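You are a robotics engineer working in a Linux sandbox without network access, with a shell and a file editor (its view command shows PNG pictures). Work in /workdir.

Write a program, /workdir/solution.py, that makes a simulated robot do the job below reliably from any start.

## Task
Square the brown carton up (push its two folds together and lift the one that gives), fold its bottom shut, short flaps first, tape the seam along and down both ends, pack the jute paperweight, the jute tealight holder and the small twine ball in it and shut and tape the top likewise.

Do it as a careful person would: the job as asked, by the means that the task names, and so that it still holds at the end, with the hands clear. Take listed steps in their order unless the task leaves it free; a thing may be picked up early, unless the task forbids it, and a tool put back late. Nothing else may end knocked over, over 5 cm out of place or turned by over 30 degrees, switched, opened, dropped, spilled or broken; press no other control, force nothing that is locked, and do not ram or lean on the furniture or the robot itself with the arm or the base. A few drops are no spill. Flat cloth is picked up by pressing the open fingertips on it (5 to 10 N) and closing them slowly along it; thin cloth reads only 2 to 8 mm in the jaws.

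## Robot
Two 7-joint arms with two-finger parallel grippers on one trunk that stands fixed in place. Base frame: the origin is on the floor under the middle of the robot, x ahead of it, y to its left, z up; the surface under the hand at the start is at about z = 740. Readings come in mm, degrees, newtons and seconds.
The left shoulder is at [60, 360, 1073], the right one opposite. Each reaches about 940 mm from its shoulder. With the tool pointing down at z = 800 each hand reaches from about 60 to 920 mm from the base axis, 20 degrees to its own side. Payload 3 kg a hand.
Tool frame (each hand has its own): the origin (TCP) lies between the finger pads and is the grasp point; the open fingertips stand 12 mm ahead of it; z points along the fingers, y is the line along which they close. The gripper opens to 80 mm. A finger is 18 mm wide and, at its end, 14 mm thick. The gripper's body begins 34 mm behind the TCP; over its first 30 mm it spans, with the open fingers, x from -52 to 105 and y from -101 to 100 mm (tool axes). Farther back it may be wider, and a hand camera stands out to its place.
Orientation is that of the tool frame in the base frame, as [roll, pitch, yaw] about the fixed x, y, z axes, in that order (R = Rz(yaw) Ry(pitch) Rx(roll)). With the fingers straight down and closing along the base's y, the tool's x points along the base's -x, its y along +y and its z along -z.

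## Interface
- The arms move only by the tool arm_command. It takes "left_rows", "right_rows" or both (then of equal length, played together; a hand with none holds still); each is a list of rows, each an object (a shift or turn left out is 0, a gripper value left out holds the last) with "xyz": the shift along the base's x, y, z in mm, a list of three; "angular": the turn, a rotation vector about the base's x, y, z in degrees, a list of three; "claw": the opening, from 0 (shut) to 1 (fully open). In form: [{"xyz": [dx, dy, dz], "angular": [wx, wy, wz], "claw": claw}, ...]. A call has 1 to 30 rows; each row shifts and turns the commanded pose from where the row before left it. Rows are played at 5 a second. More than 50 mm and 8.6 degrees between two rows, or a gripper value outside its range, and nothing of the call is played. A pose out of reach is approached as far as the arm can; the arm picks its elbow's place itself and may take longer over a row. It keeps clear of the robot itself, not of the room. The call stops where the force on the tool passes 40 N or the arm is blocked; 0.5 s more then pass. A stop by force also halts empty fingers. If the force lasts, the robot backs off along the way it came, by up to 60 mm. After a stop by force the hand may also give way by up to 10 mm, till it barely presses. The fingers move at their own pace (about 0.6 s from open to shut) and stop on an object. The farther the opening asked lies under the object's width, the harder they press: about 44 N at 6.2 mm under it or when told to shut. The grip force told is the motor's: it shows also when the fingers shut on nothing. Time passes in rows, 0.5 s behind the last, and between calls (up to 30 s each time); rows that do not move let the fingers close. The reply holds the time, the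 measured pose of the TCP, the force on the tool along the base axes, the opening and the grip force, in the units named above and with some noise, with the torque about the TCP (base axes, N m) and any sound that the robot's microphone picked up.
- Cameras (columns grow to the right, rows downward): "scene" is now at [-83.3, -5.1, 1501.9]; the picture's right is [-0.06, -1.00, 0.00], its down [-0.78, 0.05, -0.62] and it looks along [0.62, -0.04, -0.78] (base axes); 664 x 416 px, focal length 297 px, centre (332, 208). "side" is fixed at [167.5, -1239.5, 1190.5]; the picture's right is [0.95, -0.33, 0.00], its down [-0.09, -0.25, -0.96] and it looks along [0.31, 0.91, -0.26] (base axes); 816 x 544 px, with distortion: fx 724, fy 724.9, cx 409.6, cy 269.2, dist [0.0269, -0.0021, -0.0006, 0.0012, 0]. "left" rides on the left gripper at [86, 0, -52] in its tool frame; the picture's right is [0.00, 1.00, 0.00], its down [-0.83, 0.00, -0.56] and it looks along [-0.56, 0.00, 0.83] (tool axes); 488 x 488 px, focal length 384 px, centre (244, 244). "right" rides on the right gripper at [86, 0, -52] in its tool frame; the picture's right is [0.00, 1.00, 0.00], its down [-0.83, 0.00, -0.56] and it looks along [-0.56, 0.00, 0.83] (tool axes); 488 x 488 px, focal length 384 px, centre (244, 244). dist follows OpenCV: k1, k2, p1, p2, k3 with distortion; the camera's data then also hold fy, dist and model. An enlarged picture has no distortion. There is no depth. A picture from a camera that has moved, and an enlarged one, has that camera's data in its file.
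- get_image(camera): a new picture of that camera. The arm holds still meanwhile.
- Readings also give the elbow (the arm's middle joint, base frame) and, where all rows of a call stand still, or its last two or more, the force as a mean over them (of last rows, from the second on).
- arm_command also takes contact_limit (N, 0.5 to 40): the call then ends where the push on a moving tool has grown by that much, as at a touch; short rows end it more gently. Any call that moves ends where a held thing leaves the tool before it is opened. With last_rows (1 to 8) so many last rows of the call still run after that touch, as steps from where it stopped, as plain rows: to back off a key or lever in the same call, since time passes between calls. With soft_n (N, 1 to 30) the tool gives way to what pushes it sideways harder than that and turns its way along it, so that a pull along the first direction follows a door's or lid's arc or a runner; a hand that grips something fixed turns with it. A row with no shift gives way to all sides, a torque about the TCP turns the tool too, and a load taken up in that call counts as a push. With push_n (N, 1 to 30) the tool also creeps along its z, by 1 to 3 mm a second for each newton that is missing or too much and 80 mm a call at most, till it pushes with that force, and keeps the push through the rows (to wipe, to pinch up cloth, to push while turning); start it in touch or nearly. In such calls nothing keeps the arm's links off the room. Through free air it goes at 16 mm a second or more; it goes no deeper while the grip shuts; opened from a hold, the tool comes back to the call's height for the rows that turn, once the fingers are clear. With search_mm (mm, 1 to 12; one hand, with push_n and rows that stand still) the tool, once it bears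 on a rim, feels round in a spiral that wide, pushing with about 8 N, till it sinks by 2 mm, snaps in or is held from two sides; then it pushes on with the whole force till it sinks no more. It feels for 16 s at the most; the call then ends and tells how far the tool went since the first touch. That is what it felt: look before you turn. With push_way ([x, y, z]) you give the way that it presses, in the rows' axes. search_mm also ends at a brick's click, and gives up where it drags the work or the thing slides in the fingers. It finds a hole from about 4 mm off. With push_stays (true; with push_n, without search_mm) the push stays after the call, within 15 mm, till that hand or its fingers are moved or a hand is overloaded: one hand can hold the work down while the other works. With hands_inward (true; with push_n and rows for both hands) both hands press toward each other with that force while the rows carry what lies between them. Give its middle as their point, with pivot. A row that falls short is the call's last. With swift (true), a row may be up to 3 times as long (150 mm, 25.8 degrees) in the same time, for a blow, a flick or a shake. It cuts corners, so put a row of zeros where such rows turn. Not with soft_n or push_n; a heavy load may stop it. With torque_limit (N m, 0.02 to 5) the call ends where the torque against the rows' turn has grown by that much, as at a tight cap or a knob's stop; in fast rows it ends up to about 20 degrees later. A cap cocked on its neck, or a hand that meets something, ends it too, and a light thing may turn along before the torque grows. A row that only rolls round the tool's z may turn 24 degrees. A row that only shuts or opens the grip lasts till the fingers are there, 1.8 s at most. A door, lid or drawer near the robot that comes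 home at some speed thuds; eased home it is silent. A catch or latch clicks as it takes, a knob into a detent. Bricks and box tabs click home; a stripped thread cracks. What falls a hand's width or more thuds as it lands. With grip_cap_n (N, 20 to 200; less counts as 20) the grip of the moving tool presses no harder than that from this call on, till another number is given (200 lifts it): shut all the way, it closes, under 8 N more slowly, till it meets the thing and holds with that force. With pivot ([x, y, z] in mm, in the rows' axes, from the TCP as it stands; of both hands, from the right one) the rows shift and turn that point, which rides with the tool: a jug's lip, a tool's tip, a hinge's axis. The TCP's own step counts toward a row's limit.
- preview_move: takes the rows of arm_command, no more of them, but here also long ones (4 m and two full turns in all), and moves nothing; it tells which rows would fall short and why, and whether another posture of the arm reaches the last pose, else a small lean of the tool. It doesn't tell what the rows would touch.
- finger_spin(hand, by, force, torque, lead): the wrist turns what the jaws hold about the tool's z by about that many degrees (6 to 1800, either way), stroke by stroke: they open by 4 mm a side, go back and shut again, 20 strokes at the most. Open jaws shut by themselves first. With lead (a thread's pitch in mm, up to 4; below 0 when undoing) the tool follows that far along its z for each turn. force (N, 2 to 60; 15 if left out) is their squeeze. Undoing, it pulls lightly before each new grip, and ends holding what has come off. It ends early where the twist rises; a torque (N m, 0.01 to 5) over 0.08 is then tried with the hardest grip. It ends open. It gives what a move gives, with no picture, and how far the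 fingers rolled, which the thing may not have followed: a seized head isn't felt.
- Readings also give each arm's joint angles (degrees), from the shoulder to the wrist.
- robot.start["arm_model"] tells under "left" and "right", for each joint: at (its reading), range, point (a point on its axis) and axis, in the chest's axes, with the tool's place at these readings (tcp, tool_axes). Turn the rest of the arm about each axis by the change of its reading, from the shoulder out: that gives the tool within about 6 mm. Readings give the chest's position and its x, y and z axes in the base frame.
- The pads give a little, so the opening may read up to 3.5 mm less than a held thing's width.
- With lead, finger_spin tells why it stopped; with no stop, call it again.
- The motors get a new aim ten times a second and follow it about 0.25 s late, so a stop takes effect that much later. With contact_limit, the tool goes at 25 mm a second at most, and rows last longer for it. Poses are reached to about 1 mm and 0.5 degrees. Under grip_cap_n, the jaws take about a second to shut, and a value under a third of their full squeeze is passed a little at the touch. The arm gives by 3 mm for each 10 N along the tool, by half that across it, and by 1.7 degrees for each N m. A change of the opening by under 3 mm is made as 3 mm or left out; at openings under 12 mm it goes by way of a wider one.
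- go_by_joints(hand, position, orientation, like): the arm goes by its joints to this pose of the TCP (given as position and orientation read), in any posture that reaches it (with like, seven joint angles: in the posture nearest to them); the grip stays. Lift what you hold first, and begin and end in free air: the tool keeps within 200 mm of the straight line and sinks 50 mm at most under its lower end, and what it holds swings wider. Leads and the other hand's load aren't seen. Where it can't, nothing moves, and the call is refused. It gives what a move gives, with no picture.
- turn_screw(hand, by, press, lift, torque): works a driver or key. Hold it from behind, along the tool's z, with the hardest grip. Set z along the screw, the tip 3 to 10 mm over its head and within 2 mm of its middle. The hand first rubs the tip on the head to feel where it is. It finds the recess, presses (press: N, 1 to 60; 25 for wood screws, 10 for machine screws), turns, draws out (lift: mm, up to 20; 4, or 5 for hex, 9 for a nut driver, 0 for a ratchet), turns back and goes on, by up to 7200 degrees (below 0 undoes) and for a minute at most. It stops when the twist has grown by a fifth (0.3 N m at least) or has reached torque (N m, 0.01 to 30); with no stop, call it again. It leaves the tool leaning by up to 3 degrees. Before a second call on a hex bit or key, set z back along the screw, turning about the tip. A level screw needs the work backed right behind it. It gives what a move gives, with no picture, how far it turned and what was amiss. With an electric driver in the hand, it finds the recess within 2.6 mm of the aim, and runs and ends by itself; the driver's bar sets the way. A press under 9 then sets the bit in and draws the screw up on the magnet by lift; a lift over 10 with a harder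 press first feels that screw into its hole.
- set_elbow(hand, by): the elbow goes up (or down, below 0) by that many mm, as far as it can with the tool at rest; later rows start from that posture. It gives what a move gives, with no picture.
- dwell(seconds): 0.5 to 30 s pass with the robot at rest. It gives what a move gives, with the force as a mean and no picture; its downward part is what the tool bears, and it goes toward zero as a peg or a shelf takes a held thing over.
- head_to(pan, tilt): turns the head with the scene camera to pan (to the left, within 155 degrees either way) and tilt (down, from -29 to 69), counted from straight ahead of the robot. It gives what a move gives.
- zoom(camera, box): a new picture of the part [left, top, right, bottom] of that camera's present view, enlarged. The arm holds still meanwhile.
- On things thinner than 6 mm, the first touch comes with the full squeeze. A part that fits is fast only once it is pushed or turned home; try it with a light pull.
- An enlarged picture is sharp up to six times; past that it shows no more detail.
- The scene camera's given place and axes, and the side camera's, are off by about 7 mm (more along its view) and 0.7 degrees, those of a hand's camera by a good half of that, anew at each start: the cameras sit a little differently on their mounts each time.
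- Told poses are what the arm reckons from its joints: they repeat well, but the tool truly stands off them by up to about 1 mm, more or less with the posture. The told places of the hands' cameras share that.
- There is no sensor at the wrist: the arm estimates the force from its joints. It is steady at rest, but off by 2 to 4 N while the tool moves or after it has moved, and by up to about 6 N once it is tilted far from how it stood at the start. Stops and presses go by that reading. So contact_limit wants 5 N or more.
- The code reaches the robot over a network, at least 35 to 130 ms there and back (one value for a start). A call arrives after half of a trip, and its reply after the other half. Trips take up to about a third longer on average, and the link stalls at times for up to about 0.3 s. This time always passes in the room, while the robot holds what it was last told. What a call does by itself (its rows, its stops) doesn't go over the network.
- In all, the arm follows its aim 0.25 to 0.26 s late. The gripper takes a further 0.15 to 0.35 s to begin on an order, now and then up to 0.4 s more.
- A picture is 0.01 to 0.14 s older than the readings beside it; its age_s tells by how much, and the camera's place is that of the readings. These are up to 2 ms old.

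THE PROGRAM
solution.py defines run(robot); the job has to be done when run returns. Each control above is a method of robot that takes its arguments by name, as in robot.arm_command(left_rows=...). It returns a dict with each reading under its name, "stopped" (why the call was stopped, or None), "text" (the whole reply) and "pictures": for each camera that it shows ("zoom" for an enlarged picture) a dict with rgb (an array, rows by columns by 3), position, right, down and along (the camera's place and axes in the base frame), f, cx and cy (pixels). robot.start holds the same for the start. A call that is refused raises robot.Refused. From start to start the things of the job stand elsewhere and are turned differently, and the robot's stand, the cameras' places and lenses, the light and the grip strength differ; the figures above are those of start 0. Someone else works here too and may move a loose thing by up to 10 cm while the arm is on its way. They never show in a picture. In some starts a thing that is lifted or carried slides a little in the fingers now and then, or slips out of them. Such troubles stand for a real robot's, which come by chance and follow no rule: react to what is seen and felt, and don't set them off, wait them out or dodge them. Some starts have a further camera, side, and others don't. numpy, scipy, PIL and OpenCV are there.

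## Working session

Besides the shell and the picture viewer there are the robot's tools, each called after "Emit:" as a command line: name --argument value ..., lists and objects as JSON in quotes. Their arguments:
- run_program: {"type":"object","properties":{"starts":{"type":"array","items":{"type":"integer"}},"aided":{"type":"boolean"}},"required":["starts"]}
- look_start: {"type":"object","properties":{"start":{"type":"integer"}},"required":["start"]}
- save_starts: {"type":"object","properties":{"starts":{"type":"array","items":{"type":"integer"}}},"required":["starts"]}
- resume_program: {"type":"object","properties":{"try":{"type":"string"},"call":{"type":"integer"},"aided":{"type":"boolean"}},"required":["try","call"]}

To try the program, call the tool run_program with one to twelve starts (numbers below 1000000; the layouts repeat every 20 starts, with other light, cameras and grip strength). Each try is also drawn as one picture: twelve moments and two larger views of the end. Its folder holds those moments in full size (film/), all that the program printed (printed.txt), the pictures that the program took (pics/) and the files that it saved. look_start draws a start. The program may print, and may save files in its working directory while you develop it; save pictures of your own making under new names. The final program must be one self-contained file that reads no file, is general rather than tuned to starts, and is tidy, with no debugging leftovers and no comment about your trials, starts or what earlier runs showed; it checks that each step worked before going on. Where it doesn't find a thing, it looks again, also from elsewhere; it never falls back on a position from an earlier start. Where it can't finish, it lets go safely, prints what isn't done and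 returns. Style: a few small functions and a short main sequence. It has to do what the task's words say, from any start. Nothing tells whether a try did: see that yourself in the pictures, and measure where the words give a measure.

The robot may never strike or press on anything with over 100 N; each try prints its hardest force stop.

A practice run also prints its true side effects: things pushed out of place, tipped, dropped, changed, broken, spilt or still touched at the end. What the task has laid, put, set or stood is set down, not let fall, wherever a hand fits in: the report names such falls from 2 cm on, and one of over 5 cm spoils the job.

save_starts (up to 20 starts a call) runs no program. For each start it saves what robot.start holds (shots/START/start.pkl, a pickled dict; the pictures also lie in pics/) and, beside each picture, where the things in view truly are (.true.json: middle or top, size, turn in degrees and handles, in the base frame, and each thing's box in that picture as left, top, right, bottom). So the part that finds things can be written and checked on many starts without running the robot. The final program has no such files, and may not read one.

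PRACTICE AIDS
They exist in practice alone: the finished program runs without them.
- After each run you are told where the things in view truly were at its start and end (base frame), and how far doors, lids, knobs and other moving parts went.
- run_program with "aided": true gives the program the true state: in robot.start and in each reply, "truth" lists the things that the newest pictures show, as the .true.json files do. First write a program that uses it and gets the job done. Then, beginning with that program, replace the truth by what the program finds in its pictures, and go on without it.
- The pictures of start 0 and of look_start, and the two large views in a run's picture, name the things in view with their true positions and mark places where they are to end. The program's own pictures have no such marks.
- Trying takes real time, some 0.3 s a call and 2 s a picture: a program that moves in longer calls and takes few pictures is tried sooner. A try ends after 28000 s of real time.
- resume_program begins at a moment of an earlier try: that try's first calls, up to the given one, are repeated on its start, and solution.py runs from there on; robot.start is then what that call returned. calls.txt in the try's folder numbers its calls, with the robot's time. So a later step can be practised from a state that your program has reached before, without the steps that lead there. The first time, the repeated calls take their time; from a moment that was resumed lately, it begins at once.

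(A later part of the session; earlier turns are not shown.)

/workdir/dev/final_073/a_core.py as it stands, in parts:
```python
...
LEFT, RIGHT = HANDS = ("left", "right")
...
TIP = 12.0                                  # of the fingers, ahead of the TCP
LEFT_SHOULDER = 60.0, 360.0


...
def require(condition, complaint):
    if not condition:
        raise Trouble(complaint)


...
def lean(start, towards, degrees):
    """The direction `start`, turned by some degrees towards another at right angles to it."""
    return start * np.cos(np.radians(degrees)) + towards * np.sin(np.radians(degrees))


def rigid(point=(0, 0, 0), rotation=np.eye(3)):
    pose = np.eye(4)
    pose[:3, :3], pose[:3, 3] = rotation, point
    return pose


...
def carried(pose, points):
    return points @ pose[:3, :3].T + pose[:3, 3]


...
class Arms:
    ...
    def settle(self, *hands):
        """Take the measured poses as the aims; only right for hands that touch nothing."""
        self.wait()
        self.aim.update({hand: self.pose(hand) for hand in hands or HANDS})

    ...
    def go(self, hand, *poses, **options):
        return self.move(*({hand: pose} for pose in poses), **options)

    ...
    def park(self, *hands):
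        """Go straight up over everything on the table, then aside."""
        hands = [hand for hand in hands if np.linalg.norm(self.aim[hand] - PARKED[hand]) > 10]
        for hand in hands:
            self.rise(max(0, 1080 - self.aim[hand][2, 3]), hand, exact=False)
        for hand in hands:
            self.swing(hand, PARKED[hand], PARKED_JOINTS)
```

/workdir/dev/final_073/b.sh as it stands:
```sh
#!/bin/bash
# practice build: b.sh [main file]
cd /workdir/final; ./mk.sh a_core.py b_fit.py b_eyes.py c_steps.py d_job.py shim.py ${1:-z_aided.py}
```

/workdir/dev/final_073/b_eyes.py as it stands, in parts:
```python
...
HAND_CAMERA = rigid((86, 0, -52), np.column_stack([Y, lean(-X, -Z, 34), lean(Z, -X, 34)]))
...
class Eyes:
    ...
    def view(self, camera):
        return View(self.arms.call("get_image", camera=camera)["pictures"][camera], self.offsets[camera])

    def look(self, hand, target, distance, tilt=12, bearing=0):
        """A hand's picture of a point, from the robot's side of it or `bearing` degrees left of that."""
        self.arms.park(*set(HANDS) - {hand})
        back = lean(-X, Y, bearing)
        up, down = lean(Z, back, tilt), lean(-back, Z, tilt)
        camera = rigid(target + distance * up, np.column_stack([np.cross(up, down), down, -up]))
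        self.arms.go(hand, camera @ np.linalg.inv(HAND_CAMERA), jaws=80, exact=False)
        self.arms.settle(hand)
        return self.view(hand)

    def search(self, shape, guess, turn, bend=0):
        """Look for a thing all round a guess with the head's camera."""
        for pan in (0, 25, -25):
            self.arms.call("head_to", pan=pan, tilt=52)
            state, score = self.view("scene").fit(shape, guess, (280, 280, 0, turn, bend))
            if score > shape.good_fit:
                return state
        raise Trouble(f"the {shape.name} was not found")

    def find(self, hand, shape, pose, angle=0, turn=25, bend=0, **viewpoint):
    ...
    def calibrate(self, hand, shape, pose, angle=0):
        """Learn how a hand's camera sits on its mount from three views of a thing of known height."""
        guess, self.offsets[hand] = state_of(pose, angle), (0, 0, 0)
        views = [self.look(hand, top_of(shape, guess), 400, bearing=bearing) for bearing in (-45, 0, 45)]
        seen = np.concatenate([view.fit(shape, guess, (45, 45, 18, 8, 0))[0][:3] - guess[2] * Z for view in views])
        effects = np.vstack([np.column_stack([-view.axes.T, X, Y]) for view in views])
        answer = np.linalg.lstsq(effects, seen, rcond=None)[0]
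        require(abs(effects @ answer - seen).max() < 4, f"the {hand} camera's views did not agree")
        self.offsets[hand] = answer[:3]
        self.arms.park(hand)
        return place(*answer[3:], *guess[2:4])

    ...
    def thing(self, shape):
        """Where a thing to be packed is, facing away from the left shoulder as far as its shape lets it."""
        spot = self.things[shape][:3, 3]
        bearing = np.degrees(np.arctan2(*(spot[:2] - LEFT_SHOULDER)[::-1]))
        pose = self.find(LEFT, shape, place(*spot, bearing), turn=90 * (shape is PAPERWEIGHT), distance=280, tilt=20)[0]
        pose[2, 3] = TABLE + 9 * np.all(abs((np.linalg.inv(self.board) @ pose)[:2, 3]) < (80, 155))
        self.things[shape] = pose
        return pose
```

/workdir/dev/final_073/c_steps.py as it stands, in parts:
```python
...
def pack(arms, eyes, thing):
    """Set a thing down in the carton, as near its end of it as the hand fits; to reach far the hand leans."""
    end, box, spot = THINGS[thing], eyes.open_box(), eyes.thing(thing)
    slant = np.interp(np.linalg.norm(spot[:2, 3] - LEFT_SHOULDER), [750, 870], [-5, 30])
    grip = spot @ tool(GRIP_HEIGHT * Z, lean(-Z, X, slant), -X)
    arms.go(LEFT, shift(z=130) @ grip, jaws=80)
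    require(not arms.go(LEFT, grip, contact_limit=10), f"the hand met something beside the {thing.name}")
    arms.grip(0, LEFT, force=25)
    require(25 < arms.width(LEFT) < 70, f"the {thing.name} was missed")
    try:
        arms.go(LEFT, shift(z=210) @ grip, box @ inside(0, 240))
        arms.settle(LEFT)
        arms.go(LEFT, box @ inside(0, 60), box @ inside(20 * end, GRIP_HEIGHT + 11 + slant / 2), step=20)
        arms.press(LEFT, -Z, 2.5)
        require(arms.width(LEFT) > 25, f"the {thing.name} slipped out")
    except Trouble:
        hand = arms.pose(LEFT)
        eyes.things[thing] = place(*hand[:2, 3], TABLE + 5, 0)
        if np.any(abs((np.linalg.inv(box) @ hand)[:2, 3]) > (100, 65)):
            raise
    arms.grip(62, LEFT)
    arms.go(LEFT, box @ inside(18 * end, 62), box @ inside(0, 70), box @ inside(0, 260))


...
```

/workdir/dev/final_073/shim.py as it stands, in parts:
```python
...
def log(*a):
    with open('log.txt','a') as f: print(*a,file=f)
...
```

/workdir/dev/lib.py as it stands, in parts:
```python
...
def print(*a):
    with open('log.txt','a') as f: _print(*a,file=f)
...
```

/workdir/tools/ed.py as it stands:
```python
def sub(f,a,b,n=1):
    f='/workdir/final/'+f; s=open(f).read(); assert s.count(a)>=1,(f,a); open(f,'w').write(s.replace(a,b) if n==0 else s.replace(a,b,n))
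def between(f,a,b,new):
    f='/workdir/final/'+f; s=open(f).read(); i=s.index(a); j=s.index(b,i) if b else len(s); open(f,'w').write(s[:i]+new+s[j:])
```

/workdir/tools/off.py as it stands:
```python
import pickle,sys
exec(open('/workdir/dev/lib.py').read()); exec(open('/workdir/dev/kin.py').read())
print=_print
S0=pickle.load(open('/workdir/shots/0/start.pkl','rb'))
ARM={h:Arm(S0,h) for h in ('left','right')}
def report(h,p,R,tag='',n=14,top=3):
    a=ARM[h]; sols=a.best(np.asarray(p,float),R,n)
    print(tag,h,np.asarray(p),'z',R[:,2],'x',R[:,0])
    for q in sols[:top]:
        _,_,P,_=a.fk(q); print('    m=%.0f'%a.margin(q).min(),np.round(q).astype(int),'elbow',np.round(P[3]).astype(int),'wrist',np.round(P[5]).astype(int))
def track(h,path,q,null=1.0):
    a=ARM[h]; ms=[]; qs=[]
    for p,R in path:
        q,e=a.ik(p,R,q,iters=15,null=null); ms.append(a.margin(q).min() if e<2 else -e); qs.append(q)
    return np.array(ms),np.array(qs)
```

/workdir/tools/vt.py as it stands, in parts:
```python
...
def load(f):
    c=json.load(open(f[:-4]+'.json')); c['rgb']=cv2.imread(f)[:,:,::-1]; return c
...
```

```bash
cd /workdir && sed -n 1,50p runs/073_start28/log.txt | cut -c1-170; python3 - <<'E'
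import json,numpy as np
for r in ('28','45','23','42'):
  import glob
  for f in sorted(glob.glob(f'runs/073_start{r}/pics/0[1-4]*_*t.json'))[:7]:
    d=json.load(open(f)); print(f[-32:],np.round(d['position']),np.round(d['right'],2),np.round(d['along'],2))
E
```

```text
1 dwe L[495 179 1017] F[0 0 0] w80.0 R[598 -295 1047] F[0 0 0] w80.0 | C[660 -217 742] y-61 t0
== step 0 at call 1
2 survey:422 arm L[495 179 1081] F[0 -1 0] w80.0 | C[660 -217 742] y-61 t0
3 survey:422 arm R[599 -295 1080] F[0 1 -2] w80.0 | C[660 -217 742] y-61 t0
4 survey:422 go_ L[350 600 1080] F[1 1 -1] w80.0 | C[660 -217 742] y-61 t0
5 survey:422 arm L[350 600 1080] F[1 0 -1] w80.0 | C[660 -217 742] y-61 t0
6 survey:422 go_ R[351 -600 1080] F[0 1 0] w80.0 | C[660 -217 742] y-61 t0
7 survey:422 arm R[349 -599 1080] F[0 0 -2] w80.0 | C[660 -217 742] y-61 t0
8 search:387 hea | C[660 -217 742] y-61 t0
9 view:372 get | C[660 -217 742] y-61 t0
   fit flat carton 0.64 [ 683. -210.  740.  -62.    2.] err 
10 search:387 hea | C[660 -217 742] y-61 t0
11 view:372 get | C[660 -217 742] y-61 t0
   fit tape gun 0.93 [ 708. -611.  770.   18.    0.] err 
12 search:387 hea | C[660 -217 742] y-61 t0
13 view:372 get | C[660 -217 742] y-61 t0
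   fit board 0.62 [783. 118. 740.  36.   0.] err 
14 look:380 arm L[759 109 1059] F[0 0 0] w80.0 | C[660 -217 742] y-61 t0
15 look:381 dwe L[758 109 1059] F[1 0 0] w80.0 R[349 -600 1080] F[0 0 -1] w80.0 | C[660 -217 742] y-61 t0
16 view:372 get | C[660 -217 742] y-61 t0
17 look:380 arm L[758 110 1059] F[0 -1 0] w80.0 | C[660 -217 742] y-61 t0
18 look:381 dwe L[758 110 1059] F[0 -1 0] w80.0 R[349 -600 1080] F[0 0 -1] w80.0 | C[660 -217 742] y-61 t0
19 view:372 get | C[660 -217 742] y-61 t0
20 look:380 arm L[757 111 1060] F[0 -1 0] w80.0 | C[660 -217 742] y-61 t0
21 look:381 dwe L[757 111 1059] F[0 -1 0] w80.0 R[349 -600 1080] F[0 0 -1] w80.0 | C[660 -217 742] y-61 t0
22 view:372 get | C[660 -217 742] y-61 t0
   fit board 0.86 [752. 111. 733.  34.   0.] err [ 1.1 -0.9 -6.8 -0.6  0. ]
   fit board 0.85 [753. 111. 733.  34.   0.] err [ 1.5 -1.1 -6.8 -0.6  0. ]
   fit board 0.86 [752. 111. 733.  34.   0.] err [ 1.4 -1.  -6.7 -0.7  0. ]
23 calibrate:417 arm L[756 111 1063] F[0 0 0] w80.0 | C[660 -217 742] y-61 t0
24 calibrate:417 go_ L[349 600 1080] F[1 0 0] w80.0 | C[660 -217 742] y-61 t0
25 calibrate:417 arm L[350 600 1080] F[1 0 0] w80.0 | C[660 -217 742] y-61 t0
26 look:380 arm L[716 118 1060] F[0 2 0] w80.0 | C[660 -217 742] y-61 t0
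27 look:381 dwe L[716 118 1060] F[0 2 0] w80.0 R[349 -600 1080] F[1 1 -1] w80.0 | C[660 -217 742] y-61 t0
28 view:372 get | C[660 -217 742] y-61 t0
   fit board 0.84 [745. 104. 741.  34.   0.] err [-6.2 -7.9  0.8 -0.6  0. ]
29 survey:428 arm L[715 118 1062] F[0 2 0] w80.0 | C[660 -217 742] y-61 t0
30 survey:428 go_ L[350 600 1080] F[0 -1 0] w80.0 | C[660 -217 742] y-61 t0
31 survey:428 arm L[351 600 1080] F[-1 -1 0] w80.0 | C[660 -217 742] y-61 t0
32 look:380 arm R[706 -301 1064] F[0 -1 0] w80.0 | C[660 -217 742] y-61 t0
33 look:381 dwe L[351 600 1079] F[1 0 0] w80.0 R[707 -301 1063] F[0 0 -1] w80.0 | C[660 -217 742] y-61 t0
34 view:372 get | C[660 -217 742] y-61 t0
35 look:380 arm R[702 -286 1064] F[0 1 -1] w80.0 | C[660 -217 742] y-61 t0
36 look:381 dwe L[351 600 1079] F[1 0 0] w80.0 R[702 -286 1064] F[0 1 -1] w80.0 | C[660 -217 742] y-61 t0
37 view:372 get | C[660 -217 742] y-61 t0
38 look:380 arm R[707 -270 1064] F[0 1 -3] w80.0 | C[660 -217 742] y-61 t0
39 look:381 dwe L[351 600 1079] F[0 0 0] w80.0 R[708 -270 1064] F[0 1 -3] w80.0 | C[660 -217 742] y-61 t0
40 view:372 get | C[660 -217 742] y-61 t0
   fit flat carton 0.62 [ 658. -216.  746.  -62.    2.] err [-2.4  0.7  5.8 -0.5  0. ]
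   fit flat carton 0.56 [ 658. -215.  745.  -62.    2.] err [-2.9  1.7  5.  -0.7  0. ]
s/073_start28/pics/019_left.json [ 715.   67. 1139.] [-0.7   0.72 -0.  ] [ 0.15  0.15 -0.98]
s/073_start28/pics/022_left.json [ 713.   68. 1138.] [-0.68  0.73 -0.  ] [ 0.16  0.14 -0.98]
s/073_start28/pics/025_left.json [ 712.   70. 1138.] [-0.67  0.74 -0.  ] [ 0.16  0.14 -0.98]
s/073_start28/pics/033_left.json [ 655.  118. 1139.] [0. 1. 0.] [ 0.22  0.   -0.97]
/073_start28/pics/040_right.json [ 664. -344. 1144.] [-0.71  0.71  0.01] [ 0.14  0.15 -0.98]
/073_start28/pics/044_right.json [ 641. -285. 1145.] [ 0.01  1.   -0.  ] [ 0.21 -0.   -0.98]
/073_start28/pics/047_right.json [ 665. -228. 1145.] [ 0.7   0.71 -0.  ] [ 0.14 -0.14 -0.98]
s/073_start45/pics/018_left.json [ 645.   56. 1137.] [-0.71  0.7  -0.  ] [ 0.15  0.15 -0.98]
s/073_start45/pics/021_left.json [ 621.  115. 1139.] [-0.01  1.   -0.  ] [ 0.21  0.   -0.98]
s/073_start45/pics/025_left.json [ 645.  175. 1139.] [0.71 0.7  0.  ] [ 0.15 -0.15 -0.98]
s/073_start45/pics/033_left.json [ 619.  114. 1139.] [-0.  1.  0.] [ 0.21  0.   -0.98]
/073_start45/pics/040_right.json [ 575. -356. 1145.] [-0.7   0.71 -0.  ] [ 0.15  0.15 -0.98]
/073_start45/pics/044_right.json [ 550. -299. 1145.] [-0.    1.    0.01] [ 0.21  0.01 -0.98]
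/073_start45/pics/047_right.json [ 575. -239. 1144.] [ 0.71  0.71 -0.01] [ 0.14 -0.15 -0.98]
s/073_start23/pics/018_left.json [ 456.   42. 1140.] [-0.71  0.71 -0.  ] [ 0.15  0.14 -0.98]
s/073_start23/pics/021_left.json [ 432.  100. 1139.] [-0.  1.  0.] [ 0.22  0.   -0.98]
s/073_start23/pics/025_left.json [ 457.  158. 1139.] [ 0.71  0.71 -0.  ] [ 0.15 -0.15 -0.98]
s/073_start23/pics/033_left.json [ 421.   97. 1139.] [ 0.01  1.   -0.  ] [ 0.21 -0.   -0.98]
/073_start23/pics/040_right.json [ 419. -380. 1145.] [-0.71  0.71  0.  ] [ 0.15  0.15 -0.98]
/073_start23/pics/043_right.json [ 395. -322. 1145.] [-0.  1. -0.] [ 0.21 -0.   -0.98]
/073_start23/pics/047_right.json [ 420. -262. 1145.] [ 0.71  0.7  -0.01] [ 0.14 -0.15 -0.98]
s/073_start42/pics/017_left.json [ 401.  244. 1140.] [-0.7   0.71 -0.  ] [ 0.15  0.15 -0.98]
s/073_start42/pics/021_left.json [ 376.  302. 1139.] [-0.  1.  0.] [ 0.22  0.   -0.98]
s/073_start42/pics/024_left.json [ 400.  360. 1140.] [0.7  0.71 0.  ] [ 0.15 -0.14 -0.98]
s/073_start42/pics/032_left.json [ 389.  290. 1139.] [-0.  1.  0.] [ 0.21  0.01 -0.98]
/073_start42/pics/039_right.json [ 314. -174. 1144.] [-0.71  0.7  -0.  ] [ 0.15  0.15 -0.98]
/073_start42/pics/043_right.json [ 291. -115. 1144.] [-0.  1.  0.] [ 0.21  0.   -0.98]
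/073_start42/pics/046_right.json [ 314.  -55. 1144.] [0.71 0.71 0.  ] [ 0.15 -0.15 -0.98]
```

```bash
cd /workdir && sed -n 1,60p tools/dry.py; cat tools/layouts.json | head -c 1500; cat tools/ed.py
```

```text
exec(open('/workdir/tools/off.py').read())
import importlib.util
sp=importlib.util.spec_from_file_location('sol','/workdir/solution.py'); S=importlib.util.module_from_spec(sp); sp.loader.exec_module(S)
def ik(h,T,q,it=100):
    q,e=ARM[h].ik(T[:3,3],T[:3,:3],np.array(q,float),iters=it); return q,e
def opts(h,T,tag=''):
    print(tag,h,[ (np.round(q).astype(int).tolist(),int(ARM[h].margin(q).min())) for q in ARM[h].best(T[:3,3],T[:3,:3],12)[:3]])
{"0": {"O": [547.5436675217296, -150.2352570542696], "yaw": -83.08877288097533, "gun": [623.460215991899, -620.693109395271, -0.2918783872622385], "board": [496.0, 182.0, 20.0], "foot": 690, "things": {"jute paperweight": [496.0, 182.0, 20.0], "jute tealight holder": [530.0, 88.0, 20.0], "small twine ball": [462.0, 276.0, 20.0]}}, "1": {"O": [420.0, -90.0], "yaw": -90.0, "gun": [584.511669929939, -528.7214445727113, 0.023947303636140838], "board": [431.0, 269.0, -32.0], "foot": 620, "things": {"jute paperweight": [431.0, 269.0, -32.0], "jute tealight holder": [378.0, 184.0, -32.0], "small twine ball": [483.0, 354.0, -32.0]}}, "2": {"O": [408.8306344680878, -44.97618569147846], "yaw": -103.89717631501536, "gun": [613.0801221313206, -471.0033240918768, -6.066093641463893], "board": [471.0, 290.0, -45.0], "foot": 590, "things": {"jute paperweight": [471.0, 290.0, -45.0], "jute tealight holder": [401.0, 219.0, -45.0], "small twine ball": [542.0, 361.0, -45.0]}}, "3": {"O": [470.0, -240.0], "yaw": -90.0, "gun": [645.1196316018863, -684.2366567912097, 0.760261713298098], "board": [505.0, 95.0, -153.0], "foot": 680, "things": {"jute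 paperweight": [505.0, 95.0, -153.0], "jute tealight holder": [459.0, 184.0, -153.0], "small twine ball": [551.0, 6.0, -153.0]}}, "4": {"O": [570.0, -190.0], "yaw": -90.0, "gun": [747.7140825669849, -626.4832212449842, 0.5135460708427089], "board": [720.0, 152.0, 34.0], "foot": 770, "things": {"jute paperweight": [720.0, 152.0, 34.0], "jute tealight holdedef sub(f,a,b,n=1):
    f='/workdir/final/'+f; s=open(f).read(); assert s.count(a)>=1,(f,a); open(f,'w').write(s.replace(a,b) if n==0 else s.replace(a,b,n))
def between(f,a,b,new):
    f='/workdir/final/'+f; s=open(f).read(); i=s.index(a); j=s.index(b,i) if b else len(s); open(f,'w').write(s[:i]+new+s[j:])
```

```bash
cd /workdir && python3 - <<'E'
import pickle,glob,numpy as np
np.set_printoptions(precision=1,suppress=True)
f=sorted(glob.glob('shots/*/start.pkl'))
print(len(f))
s=pickle.load(open('shots/8/start.pkl','rb'))
m=s['arm_model']['left']
print(m.keys() if isinstance(m,dict) else m)
for k,v in m.items(): print(k,v)
print(s['chest position'],s['left_elbow'])
for g in f[:20]:
    s=pickle.load(open(g,'rb')); print(g,s['chest position'],end='; ')
E
```

```text
20
dict_keys(['at', 'range', 'point', 'axis', 'slides', 'tcp', 'tool_axes'])
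at [20.7, 0.2, 5.27, 119.9, -0.01, 59.91, 26.04]
range [[-164.0, 164.0], [-99.0, 99.0], [-164.0, 164.0], [6.0, 174.0], [-164.0, 164.0], [-33.0, 179.0], [-209.0, 119.0]]
point [[60.0, 360.0, 0.0], [60.0, 360.0, 0.0], [61.1, 359.6, 316.0], [135.2, 323.5, 315.7], [471.1, 159.8, 194.5], [471.1, 159.8, 194.5], [550.1, 121.3, 87.5]]
axis [[0.0, 0.0, -1.0], [0.3535, 0.9354, 0.0], [-0.0033, 0.0013, -1.0], [0.438, 0.899, -0.0003], [-0.7777, 0.379, 0.5016], [0.4381, 0.899, -0.0002], [0.0002, 0.0001, 1.0]]
slides [False, False, False, False, False, False, False]
tcp [550.1, 121.3, -12.5]
tool_axes [[-1.0, -0.0011, 0.0002], [-0.0011, 1.0, -0.0001], [-0.0002, -0.0001, -1.0]]
[0.0, -0.3, 1073.0] [135.1, 323.8, 1389.0]
shots/0/start.pkl [0.0, -0.1, 1073.0]; shots/1/start.pkl [0.1, 0.1, 1072.9]; shots/10/start.pkl [-0.1, 0.2, 1073.0]; shots/11/start.pkl [0.1, 0.1, 1072.9]; shots/12/start.pkl [0.0, -0.0, 1073.0]; shots/13/start.pkl [-0.0, 0.2, 1073.0]; shots/14/start.pkl [0.0, 0.2, 1073.1]; shots/15/start.pkl [0.1, -0.0, 1073.0]; shots/16/start.pkl [-0.0, -0.0, 1073.1]; shots/17/start.pkl [0.0, 0.1, 1073.1]; shots/18/start.pkl [0.0, 0.0, 1073.0]; shots/19/start.pkl [-0.0, -0.1, 1073.1]; shots/2/start.pkl [-0.0, 0.0, 1073.0]; shots/3/start.pkl [-0.0, 0.2, 1072.9]; shots/4/start.pkl [-0.0, -0.1, 1072.9]; shots/5/start.pkl [-0.1, -0.0, 1072.9]; shots/6/start.pkl [-0.0, -0.0, 1073.2]; shots/7/start.pkl [0.1, 0.0, 1073.1]; shots/8/start.pkl [0.0, -0.3, 1073.0]; shots/9/start.pkl [0.1, -0.1, 1073.0]; 
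```

```bash
cd /workdir && python3 - <<'E'
exec(open('tools/ed.py').read())
sub('a_core.py','LEFT_SHOULDER = 60.0, 360.0\n','SHOULDER = {LEFT: np.array([60.0, 360, 1073]), RIGHT: np.array([60.0, -360, 1073])}\nWRIST, REACH = -207 * Z, 765.0              # in the tool\'s frame, and how far from the shoulder it may go\n')
between('b_eyes.py','    def look(self','    def search(','''    def look(self, hand, target, distance, tilt=12, bearing=0):
        """A hand's picture of a point, from the robot's side of it or `bearing` degrees left of that.

        What is too far off for this `tilt` is seen more from the side.
        """
        self.arms.park(*set(HANDS) - {hand})
        back = lean(-X, Y, bearing)
        for slant in range(tilt, tilt + 25, 3):
            up, down = lean(Z, back, slant), lean(-back, Z, slant)
            camera = rigid(target + distance * up, np.column_stack([np.cross(up, down), down, -up]))
            pose = camera @ np.linalg.inv(HAND_CAMERA)
            if np.linalg.norm(carried(pose, WRIST) - SHOULDER[hand]) < REACH:
                break
        if slant > tilt: log("   slant", hand, tilt, slant)
        self.arms.go(hand, pose, jaws=80, exact=False)
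        self.arms.settle(hand)
        return self.view(hand)

''')
sub('b_eyes.py','''        answer = np.linalg.lstsq(effects, seen, rcond=None)[0]
''','''        answer, _, _, strengths = np.linalg.lstsq(effects, seen, rcond=None)
        log("   strengths", strengths * 10)
        require(strengths.min() > 0.3, f"the {hand} camera's views were too much alike")
''')
sub('b_eyes.py','spot[:2] - LEFT_SHOULDER','spot - SHOULDER[LEFT]')
sub('b_eyes.py','np.arctan2(*(spot - SHOULDER[LEFT])[::-1])','np.arctan2(*(spot - SHOULDER[LEFT])[1::-1])')
sub('c_steps.py','np.linalg.norm(spot[:2, 3] - LEFT_SHOULDER)','np.linalg.norm(spot[:2, 3] - SHOULDER[LEFT][:2])')
E
grep -n "SHOULDER" final/*.py; final/b.sh; python3 - <<'E'
import json,numpy as np,glob
for r in ('28','45','23'):
  fs=sorted(glob.glob(f'/workdir/runs/073_start{r}/pics/0[1-4]*_*t.json'))[:3]
  E=np.vstack([np.column_stack([-np.array([d['right'],d['down'],d['along']]).T,[1,0,0],[0,1,0]]) for d in map(lambda f:json.load(open(f)),fs)])
  print(r,np.linalg.svd(E)[1])
E
```

```text
final/a_core.py:26:SHOULDER = {LEFT: np.array([60.0, 360, 1073]), RIGHT: np.array([60.0, -360, 1073])}
final/b_eyes.py:42:            if np.linalg.norm(carried(pose, WRIST) - SHOULDER[hand]) < REACH:
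final/b_eyes.py:181:        bearing = np.degrees(np.arctan2(*(spot - SHOULDER[LEFT])[1::-1]))
final/c_steps.py:478:    slant = np.interp(np.linalg.norm(spot[:2, 3] - SHOULDER[LEFT][:2]), [750, 870], [-5, 30])
28 [2.44945885 2.44940651 1.73210709 0.01716414 0.01713099]
45 [2.32595998 2.32587819 1.73205199 0.76823485 0.76815557]
23 [2.32680518 2.32670477 1.73209453 0.76558    0.76553994]
```

Emit:
run_program --starts '[28,44,46,29,30,31,33,54,35,36,37,58]' --aided true

```text
start 28: the program ran to its end; ended at 1214 s after 637 calls; force stops 0; side effects: none; picture: runs/074_start28/film.png
truly, at the start (base frame, mm): brown carton middle [660.0, -217.0, 742.0], turned -61.0 degrees; jute paperweight middle [751.0, 112.0, 765.0], turned 35.0 degrees; brown carton inside top [621.0, -238.0, 828.0], turned -61.0 degrees; jute tealight holder middle [809.0, 31.0, 769.0], turned 35.0 degrees; small twine ball middle [693.0, 194.0, 770.0], turned 35.0 degrees; brown carton left bottom flap middle [564.0, -229.0, 749.0], turned to 0.0 degrees (shut 90.0, open 0.0); brown carton front bottom flap middle [578.0, -262.0, 742.0], turned to 0.0 degrees (shut 90.0, open 0.0); brown carton left wall middle [643.0, -186.0, 749.0], turned to 2.0 degrees (shut 90.0, open 0.0); brown carton back bottom flap middle [660.0, -411.0, 752.0], turned to 0.0 degrees (shut 90.0, open 0.0); brown carton back wall middle [742.0, -366.0, 752.0], turned to 178.0 degrees (shut 90.0, open 0.0); brown carton right bottom flap middle [680.0, -440.0, 745.0], turned to -0.0 degrees (shut 90.0, open 0.0); brown carton left top flap middle [722.0, -143.0, 749.0], turned to 0.0 degrees (shut 90.0, open 0.0); brown carton right wall middle [759.0, -397.0, 745.0], turned to 2.0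 degrees (shut 90.0, open 0.0); brown carton front top flap middle [743.0, -171.0, 742.0], turned to 0.0 degrees (shut 90.0, open 0.0); brown carton back top flap middle [824.0, -320.0, 752.0], turned to 0.0 degrees (shut 90.0, open 0.0); project board middle [751.0, 112.0, 744.0], turned 35.0 degrees
truly, at the end (base frame, mm): brown carton middle [673.0, -141.0, 792.0], turned -90.0 degrees; jute paperweight middle [611.0, -49.0, 764.0], turned 1.0 degrees; brown carton inside top [586.0, -141.0, 748.0], turned -90.0 degrees; jute tealight holder middle [601.0, -223.0, 767.0], turned 45.0 degrees; small twine ball middle [603.0, -144.0, 764.0], turned 55.0 degrees; red tape gun middle [721.0, -595.0, 769.0], turned 19.0 degrees; brown carton right wall middle [585.0, -265.0, 792.0], turned to 88.3 degrees (shut 90.0, open 0.0); brown carton right top flap middle [584.0, -222.0, 839.0], turned to 90.0 degrees (shut 90.0, open 0.0)
truly, parts that move: brown carton left bottom flap turns from 90 (shut) to 0 (open) degrees: 0 at the start, -4.6 to 124.6 on the way, 89.7 at the end; brown carton front bottom flap turns from 90 (shut) to 0 (open) degrees: 0 at the start, -1.6 to 90.3 on the way, 90 at the end; brown carton left wall turns from 90 (shut) to 0 (open) degrees: 2 at the start, 2 to 132.7 on the way, 88.3 at the end; brown carton back bottom flap turns from 90 (shut) to 0 (open) degrees: 0 at the start, -1.6 to 90.3 on the way, 90 at the end; brown carton back wall turns from 90 (shut) to 0 (open) degrees: 178 at the start, 47.3 to 178 on the way, 91.7 at the end; brown carton right bottom flap turns from 90 (shut) to 0 (open) degrees: -0 at the start, -0.1 to 121.9 on the way, 89.7 at the end; brown carton left top flap turns from 90 (shut) to 0 (open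) degrees: 0 at the start, -1.3 to 123.6 on the way, 90 at the end; brown carton right wall turns from 90 (shut) to 0 (open) degrees: 2 at the start, 2 to 132.7 on the way, 88.3 at the end

start 44: the program ran to its end; ended at 1173 s after 626 calls; force stops 0; side effects: none; picture: runs/074_start44/film.png
truly, at the start (base frame, mm): brown carton middle [570.0, -190.0, 742.0], turned -90.0 degrees; jute paperweight middle [720.0, 152.0, 765.0], turned 34.0 degrees; brown carton inside top [525.0, -190.0, 828.0], turned -90.0 degrees; jute tealight holder middle [776.0, 69.0, 769.0], turned 34.0 degrees; small twine ball middle [664.0, 235.0, 770.0], turned 34.0 degrees; brown carton back wall middle [570.0, -360.0, 752.0], turned to 178.0 degrees (shut 90.0, open 0.0); brown carton back top flap middle [664.0, -360.0, 752.0], turned to 0.0 degrees (shut 90.0, open 0.0); brown carton back bottom flap middle [476.0, -360.0, 752.0], turned to 0.0 degrees (shut 90.0, open 0.0); brown carton right bottom flap middle [480.0, -395.0, 745.0], turned to -0.0 degrees (shut 90.0, open 0.0); red tape gun middle [600.0, -579.0, 769.0], turned 0.0 degrees; project board middle [720.0, 152.0, 744.0], turned 34.0 degrees; brown carton front top flap middle [664.0, -190.0, 742.0], turned to 0.0 degrees (shut 90.0, open 0.0); carton leaflet middle [865.0, -245.0, 873.0], turned -90.0 degrees; brown carton left wall middle [570.0, -155.0, 749.0], turned to 2.0 degrees (shut 90.0, open 0.0); brown carton left top flap middle [660.0, -155.0, 749.0], turned to 0.0 degrees (shut 90.0, open 0.0); brown carton front bottom flap middle [476.0, -190.0, 742.0], turned to 0.0 degrees (shut 90.0, open 0.0)
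truly, at the end (base frame, mm): brown carton middle [546.0, -218.0, 792.0], turned -89.0 degrees; jute paperweight middle [481.0, -127.0, 764.0], turned 2.0 degrees; brown carton inside top [459.0, -219.0, 748.0], turned -89.0 degrees; jute tealight holder middle [485.0, -295.0, 767.0], turned 52.0 degrees; small twine ball middle [480.0, -222.0, 764.0], turned 52.0 degrees; red tape gun middle [602.0, -578.0, 769.0], turned 0.0 degrees; brown carton right wall middle [460.0, -343.0, 792.0], turned to 88.3 degrees (shut 90.0, open 0.0); brown carton front top flap middle [503.0, -218.0, 843.0], turned to 90.2 degrees (shut 90.0, open 0.0); brown carton right bottom flap middle [459.0, -300.0, 745.0], turned to 89.7 degrees (shut 90.0, open 0.0); brown carton back top flap middle [416.0, -224.0, 843.0], turned to 90.3 degrees (shut 90.0, open 0.0)
truly, parts that move: brown carton back wall turns from 90 (shut) to 0 (open) degrees: 178 at the start, 48.8 to 178 on the way, 91.7 at the end; brown carton back top flap turns from 90 (shut) to 0 (open) degrees: 0 at the start, -3 to 90.3 on the way, 90.3 at the end; brown carton back bottom flap turns from 90 (shut) to 0 (open) degrees: 0 at the start, -1.3 to 90.3 on the way, 90 at the end; brown carton right bottom flap turns from 90 (shut) to 0 (open) degrees: -0 at the start, -0 to 121.8 on the way, 89.7 at the end; brown carton front top flap turns from 90 (shut) to 0 (open) degrees: 0 at the start, -1.3 to 90.3 on the way, 90.2 at the end; brown carton left wall turns from 90 (shut) to 0 (open) degrees: 2 at the start, 2 to 131.2 on the way, 88.3 at the end; brown carton left top flap turns from 90 (shut) to 0 (open) degrees: 0 at the start, -1.4 to 123.2 on the way, 90 at the end; brown carton front bottom flap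 turns from 90 (shut) to 0 (open) degrees: 0 at the start, 0 to 90.3 on the way, 90 at the end
Trouble: the arm was stopped (stopped in row 4 (right hand): the held thing left the tool; the commanded pose is now the measured one).

start 46: the program ran to its end; ended at 1123 s after 620 calls; force stops 1, the hardest at 50 N; side effects: none; picture: runs/074_start46/film.png
truly, at the start (base frame, mm): jute paperweight middle [419.0, 121.0, 765.0], turned -8.0 degrees; brown carton inside top [364.0, -214.0, 828.0], turned -67.0 degrees; jute tealight holder middle [405.0, 22.0, 769.0], turned -8.0 degrees; small twine ball middle [433.0, 220.0, 770.0], turned -8.0 degrees; brown carton back wall middle [473.0, -352.0, 752.0], turned to 178.0 degrees (shut 90.0, open 0.0); brown carton right wall middle [487.0, -384.0, 745.0], turned to 2.0 degrees (shut 90.0, open 0.0); brown carton back bottom flap middle [386.0, -389.0, 752.0], turned to 0.0 degrees (shut 90.0, open 0.0); brown carton right bottom flap middle [404.0, -420.0, 745.0], turned to -0.0 degrees (shut 90.0, open 0.0); brown carton back top flap middle [559.0, -314.0, 752.0], turned to 0.0 degrees (shut 90.0, open 0.0); brown carton right top flap middle [569.0, -348.0, 745.0], turned to -0.0 degrees (shut 90.0, open 0.0); carton leaflet middle [771.0, -119.0, 873.0], turned -87.0 degrees; red tape gun middle [511.0, -570.0, 769.0], turned 11.0 degrees; project board middle [419.0, 121.0, 744.0], turned -8.0 degrees; brown carton front bottom flap middle [319.0, -233.0, 742.0], turned to 0.0 degrees (shut 90.0, open 0.0); brown carton left wall middle [391.0, -164.0, 749.0], turned to 2.0 degrees (shut 90.0, open 0.0); brown carton front top flap middle [491.0, -159.0, 742.0], turned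 to 0.0 degrees (shut 90.0, open 0.0)
truly, at the end (base frame, mm): brown carton middle [476.0, -286.0, 792.0], turned -89.0 degrees; jute paperweight middle [409.0, -197.0, 764.0], turned 3.0 degrees; brown carton inside top [389.0, -288.0, 748.0], turned -89.0 degrees; jute tealight holder middle [418.0, -366.0, 767.0], turned 29.0 degrees; small twine ball middle [409.0, -292.0, 764.0], turned 28.0 degrees; brown carton right top flap middle [390.0, -369.0, 840.0], turned to 88.7 degrees (shut 90.0, open 0.0); brown carton right wall middle [392.0, -413.0, 792.0], turned to 88.2 degrees (shut 90.0, open 0.0); red tape gun middle [513.0, -575.0, 769.0], turned 12.0 degrees; brown carton back top flap middle [336.0, -295.0, 870.0], turned to 51.3 degrees (shut 90.0, open 0.0); brown carton front top flap middle [443.0, -287.0, 870.0], turned to 50.6 degrees (shut 90.0, open 0.0); brown carton right bottom flap middle [390.0, -369.0, 745.0], turned to 89.7 degrees (shut 90.0, open 0.0); brown carton back wall middle [303.0, -295.0, 792.0], turned to 91.8 degrees (shut 90.0, open 0.0); lining kit tray middle [610.0, 658.0, 758.0], turned -90.0 degrees
truly, parts that move: brown carton back wall turns from 90 (shut) to 0 (open) degrees: 178 at the start, 50.2 to 178 on the way, 91.8 at the end; brown carton right wall turns from 90 (shut) to 0 (open) degrees: 2 at the start, 2 to 129.8 on the way, 88.2 at the end; brown carton back bottom flap turns from 90 (shut) to 0 (open) degrees: 0 at the start, -0.2 to 90.3 on the way, 90 at the end; brown carton right bottom flap turns from 90 (shut) to 0 (open) degrees: -0 at the start, -0.1 to 126.1 on the way, 89.7 at the end; brown carton back top flap turns from 90 (shut) to 0 (open) degrees: 0 at the start, -4.5 to 87.6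 on the way, 51.3 at the end; brown carton right top flap turns from 90 (shut) to 0 (open) degrees: -0 at the start, -2.2 to 125.7 on the way, 88.7 at the end; brown carton front bottom flap turns from 90 (shut) to 0 (open) degrees: 0 at the start, -0.2 to 90.3 on the way, 90 at the end; brown carton left wall turns from 90 (shut) to 0 (open) degrees: 2 at the start, 2 to 129.8 on the way, 88.2 at the end
Trouble: the arm was stopped (stopped in row 2 (right hand): the force on the tool passed its limit at 50 N (the readings are from after the stop); the commanded pose is now the measured one).
Trouble: the left hand fell short.
Trouble: the left hand fell short.
Trouble: the left hand fell short.
GAVE UP 14

start 29: the program ran to its end; ended at 1315 s after 682 calls; force stops 1, the hardest at 40 N; side effects: none; picture: runs/074_start29/film.png
truly, at the start (base frame, mm): jute paperweight middle [628.0, 199.0, 765.0], turned -84.0 degrees; brown carton inside top [505.0, -188.0, 828.0], turned -72.0 degrees; jute tealight holder middle [528.0, 188.0, 769.0], turned -84.0 degrees; small twine ball middle [727.0, 210.0, 770.0], turned -84.0 degrees; brown carton back wall middle [600.0, -335.0, 752.0], turned to 178.0 degrees (shut 90.0, open 0.0); brown carton right wall middle [611.0, -369.0, 745.0], turned to 2.0 degrees (shut 90.0, open 0.0); brown carton back bottom flap middle [511.0, -364.0, 752.0], turned to 0.0 degrees (shut 90.0, open 0.0); brown carton right bottom flap middle [525.0, -397.0, 745.0], turned to -0.0 degrees (shut 90.0, open 0.0); brown carton back top flap middle [689.0, -306.0, 752.0], turned to 0.0 degrees (shut 90.0, open 0.0); red tape gun middle [632.0, -511.0, 769.0], turned 5.0 degrees; project board middle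 [628.0, 199.0, 744.0], turned -84.0 degrees; brown carton front bottom flap middle [458.0, -203.0, 742.0], turned to 0.0 degrees (shut 90.0, open 0.0); brown carton left wall middle [536.0, -140.0, 749.0], turned to 2.0 degrees (shut 90.0, open 0.0); brown carton front top flap middle [636.0, -144.0, 742.0], turned to 0.0 degrees (shut 90.0, open 0.0); brown carton left bottom flap middle [450.0, -169.0, 749.0], turned to 0.0 degrees (shut 90.0, open 0.0); brown carton left top flap middle [621.0, -112.0, 749.0], turned to 0.0 degrees (shut 90.0, open 0.0)
truly, at the end (base frame, mm): brown carton middle [591.0, -225.0, 792.0], turned -90.0 degrees; jute paperweight middle [527.0, -134.0, 764.0], turned 2.0 degrees; brown carton inside top [505.0, -225.0, 748.0], turned -90.0 degrees; jute tealight holder middle [531.0, -304.0, 767.0], turned -65.0 degrees; small twine ball middle [524.0, -228.0, 764.0], turned -68.0 degrees; red tape gun middle [631.0, -512.0, 769.0], turned 5.0 degrees; brown carton right top flap middle [503.0, -306.0, 839.0], turned to 90.0 degrees (shut 90.0, open 0.0); brown carton right wall middle [505.0, -349.0, 792.0], turned to 88.2 degrees (shut 90.0, open 0.0); brown carton front top flap middle [548.0, -225.0, 843.0], turned to 90.2 degrees (shut 90.0, open 0.0); brown carton back top flap middle [461.0, -230.0, 843.0], turned to 90.3 degrees (shut 90.0, open 0.0); brown carton right bottom flap middle [503.0, -306.0, 745.0], turned to 89.7 degrees (shut 90.0, open 0.0); brown carton back wall middle [418.0, -230.0, 792.0], turned to 91.8 degrees (shut 90.0, open 0.0); brown carton front bottom flap middle [548.0, -225.0, 742.0], turned to 90.0 degrees (shut 90.0, open 0.0); brown carton left top flap middle [506.0, -149.0, 839.0],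 turned to 90.0 degrees (shut 90.0, open 0.0); brown carton back bottom flap middle [461.0, -230.0, 742.0], turned to 90.0 degrees (shut 90.0, open 0.0)
truly, parts that move: brown carton back wall turns from 90 (shut) to 0 (open) degrees: 178 at the start, 55 to 178 on the way, 91.8 at the end; brown carton right wall turns from 90 (shut) to 0 (open) degrees: 2 at the start, 2 to 125 on the way, 88.2 at the end; brown carton back bottom flap turns from 90 (shut) to 0 (open) degrees: 0 at the start, -1.5 to 90.3 on the way, 90 at the end; brown carton right bottom flap turns from 90 (shut) to 0 (open) degrees: -0 at the start, -0.3 to 126 on the way, 89.7 at the end; brown carton back top flap turns from 90 (shut) to 0 (open) degrees: 0 at the start, -4.2 to 90.3 on the way, 90.3 at the end; brown carton front bottom flap turns from 90 (shut) to 0 (open) degrees: 0 at the start, 0 to 90.3 on the way, 90 at the end; brown carton left wall turns from 90 (shut) to 0 (open) degrees: 2 at the start, 2 to 125 on the way, 88.2 at the end; brown carton front top flap turns from 90 (shut) to 0 (open) degrees: 0 at the start, -0.4 to 90.3 on the way, 90.2 at the end
Trouble: the arm was stopped (stopped in row 16 (right hand): the held thing left the tool; the commanded pose is now the measured one).

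start 30: the program ran to its end; ended at 1198 s after 634 calls; force stops 0; side effects: none; picture: runs/074_start30/film.png
truly, at the start (base frame, mm): brown carton middle [678.0, -224.0, 742.0], turned -71.0 degrees; jute paperweight middle [644.0, 161.0, 765.0], turned -171.0 degrees; brown carton inside top [636.0, -238.0, 828.0], turned -71.0 degrees; jute tealight holder middle [628.0, 260.0, 769.0], turned -171.0 degrees; small twine ball middle [660.0, 63.0, 770.0], turned -171.0 degrees; brown carton left bottom flap middle [582.0, -219.0, 749.0], turned to 0.0 degrees (shut 90.0, open 0.0); brown carton front bottom flap middle [589.0, -254.0, 742.0], turned to 0.0 degrees (shut 90.0, open 0.0); brown carton left wall middle [667.0, -191.0, 749.0], turned to 2.0 degrees (shut 90.0, open 0.0); brown carton back bottom flap middle [643.0, -415.0, 752.0], turned to 0.0 degrees (shut 90.0, open 0.0); brown carton back wall middle [732.0, -385.0, 752.0], turned to 178.0 degrees (shut 90.0, open 0.0); brown carton right bottom flap middle [658.0, -447.0, 745.0], turned to -0.0 degrees (shut 90.0, open 0.0); brown carton left top flap middle [752.0, -162.0, 749.0], turned to 0.0 degrees (shut 90.0, open 0.0); project board middle [644.0, 161.0, 744.0], turned -171.0 degrees; brown carton front top flap middle [767.0, -194.0, 742.0], turned to 0.0 degrees (shut 90.0, open 0.0); brown carton back top flap middle [821.0, -355.0, 752.0], turned to 0.0 degrees (shut 90.0, open 0.0); brown carton right top flap middle [828.0, -390.0, 745.0], turned to -0.0 degrees (shut 90.0, open 0.0)
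truly, at the end (base frame, mm): brown carton middle [629.0, -146.0, 792.0], turned -90.0 degrees; jute paperweight middle [566.0, -55.0, 764.0], turned -178.0 degrees; brown carton inside top [542.0, -146.0, 748.0], turned -90.0 degrees; jute tealight holder middle [571.0, -225.0, 767.0], turned -151.0 degrees; small twine ball middle [562.0, -150.0, 764.0], turned -151.0 degrees; red tape gun middle [701.0, -569.0, 769.0], turned -10.0 degrees; brown carton right top flap middle [541.0, -227.0, 839.0], turned to 90.0 degrees (shut 90.0, open 0.0)
truly, parts that move: brown carton left bottom flap turns from 90 (shut) to 0 (open) degrees: 0 at the start, -3.9 to 122.3 on the way, 89.7 at the end; brown carton front bottom flap turns from 90 (shut) to 0 (open) degrees: 0 at the start, 0 to 90.3 on the way, 90 at the end; brown carton left wall turns from 90 (shut) to 0 (open) degrees: 2 at the start, 2 to 132.8 on the way, 88.3 at the end; brown carton back bottom flap turns from 90 (shut) to 0 (open) degrees: 0 at the start, -1.7 to 90.3 on the way, 90 at the end; brown carton back wall turns from 90 (shut) to 0 (open) degrees: 178 at the start, 47.2 to 178 on the way, 91.7 at the end; brown carton right bottom flap turns from 90 (shut) to 0 (open) degrees: -0 at the start, -0.2 to 124.1 on the way, 89.7 at the end; brown carton left top flap turns from 90 (shut) to 0 (open) degrees: 0 at the start, -0.8 to 124.6 on the way, 90 at the end; brown carton front top flap turns from 90 (shut) to 0 (open) degrees: 0 at the start, -0.3 to 90.3 on the way, 90.2 at the end

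start 31: the program ran to its end; ended at 1023 s after 551 calls; force stops 1, the hardest at 40 N; side effects: none; picture: runs/074_start31/film.png
truly, at the start (base frame, mm): brown carton middle [467.0, -126.0, 742.0], turned -107.0 degrees; jute paperweight middle [470.0, 232.0, 765.0], turned -141.0 degrees; brown carton inside top [424.0, -113.0, 828.0], turned -107.0 degrees; jute tealight holder middle [408.0, 310.0, 769.0], turned -141.0 degrees; small twine ball middle [533.0, 154.0, 770.0], turned -141.0 degrees; project board middle [470.0, 232.0, 744.0], turned -141.0 degrees; carton leaflet middle [787.0, -114.0, 873.0], turned -100.0 degrees; brown carton back top flap middle [505.0, -317.0, 752.0], turned to 0.0 degrees (shut 90.0, open 0.0); brown carton front top flap middle [556.0, -155.0, 742.0], turned to 0.0 degrees (shut 90.0, open 0.0); brown carton left top flap middle [563.0, -120.0, 749.0], turned to 0.0 degrees (shut 90.0, open 0.0); brown carton back wall middle [415.0, -288.0, 752.0], turned to 178.0 degrees (shut 90.0, open 0.0); red tape gun middle [497.0, -492.0, 769.0], turned -23.0 degrees; brown carton left wall middle [477.0, -93.0, 749.0], turned to 2.0 degrees (shut 90.0, open 0.0); brown carton left bottom flap middle [391.0, -66.0, 749.0], turned to 0.0 degrees (shut 90.0, open 0.0); brown carton back bottom flap middle [326.0, -260.0, 752.0], turned to 0.0 degrees (shut 90.0, open 0.0); brown carton front bottom flap middle [377.0, -98.0, 742.0], turned to 0.0 degrees (shut 90.0, open 0.0)
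truly, at the end (base frame, mm): brown carton middle [474.0, -190.0, 792.0], turned -90.0 degrees; jute paperweight middle [409.0, -99.0, 764.0], turned -178.0 degrees; brown carton inside top [387.0, -190.0, 748.0], turned -90.0 degrees; jute tealight holder middle [413.0, -260.0, 767.0], turned -123.0 degrees; small twine ball middle [408.0, -195.0, 764.0], turned -117.0 degrees; red tape gun middle [498.0, -493.0, 769.0], turned -23.0 degrees; brown carton right top flap middle [386.0, -271.0, 839.0], turned to 90.0 degrees (shut 90.0, open 0.0); brown carton right wall middle [388.0, -314.0, 792.0], turned to 88.5 degrees (shut 90.0, open 0.0); brown carton front top flap middle [430.0, -190.0, 843.0], turned to 90.2 degrees (shut 90.0, open 0.0); brown carton back top flap middle [343.0, -195.0, 843.0], turned to 90.3 degrees (shut 90.0, open 0.0); brown carton right bottom flap middle [386.0, -271.0, 745.0], turned to 89.7 degrees (shut 90.0, open 0.0); brown carton back wall middle [300.0, -195.0, 792.0], turned to 91.5 degrees (shut 90.0, open 0.0); brown carton front bottom flap middle [430.0, -190.0, 742.0], turned to 90.0 degrees (shut 90.0, open 0.0); brown carton left top flap middle [387.0, -114.0, 839.0], turned to 90.0 degrees (shut 90.0, open 0.0); brown carton back bottom flap middle [343.0, -195.0, 742.0], turned to 90.0 degrees (shut 90.0, open 0.0)
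truly, parts that move: brown carton back top flap turns from 90 (shut) to 0 (open) degrees: 0 at the start, -2.5 to 90.3 on the way, 90.3 at the end; brown carton front top flap turns from 90 (shut) to 0 (open) degrees: 0 at the start, 0 to 90.3 on the way, 90.2 at the end; brown carton left top flap turns from 90 (shut) to 0 (open) degrees: 0 at the start, -1.3 to 123.5 on the way, 90 at the end; brown carton back wall turns from 90 (shut) to 0 (open) degrees: 178 at the start, 54.5 to 178 on the way, 91.5 at the end; brown carton left wall turns from 90 (shut) to 0 (open) degrees: 2 at the start, 2 to 125.5 on the way, 88.5 at the end; brown carton left bottom flap turns from 90 (shut) to 0 (open) degrees: 0 at the start, -3.5 to 123.4 on the way, 89.7 at the end; brown carton back bottom flap turns from 90 (shut) to 0 (open) degrees: 0 at the start, 0 to 90.3 on the way, 90 at the end; brown carton front bottom flap turns from 90 (shut) to 0 (open) degrees: 0 at the start, -2 to 90.3 on the way, 90 at the end
Trouble: the hand met something beside the small twine ball.

start 33: the program ran to its end; ended at 1400 s after 761 calls; force stops 0; side effects: none; picture: runs/074_start33/film.png
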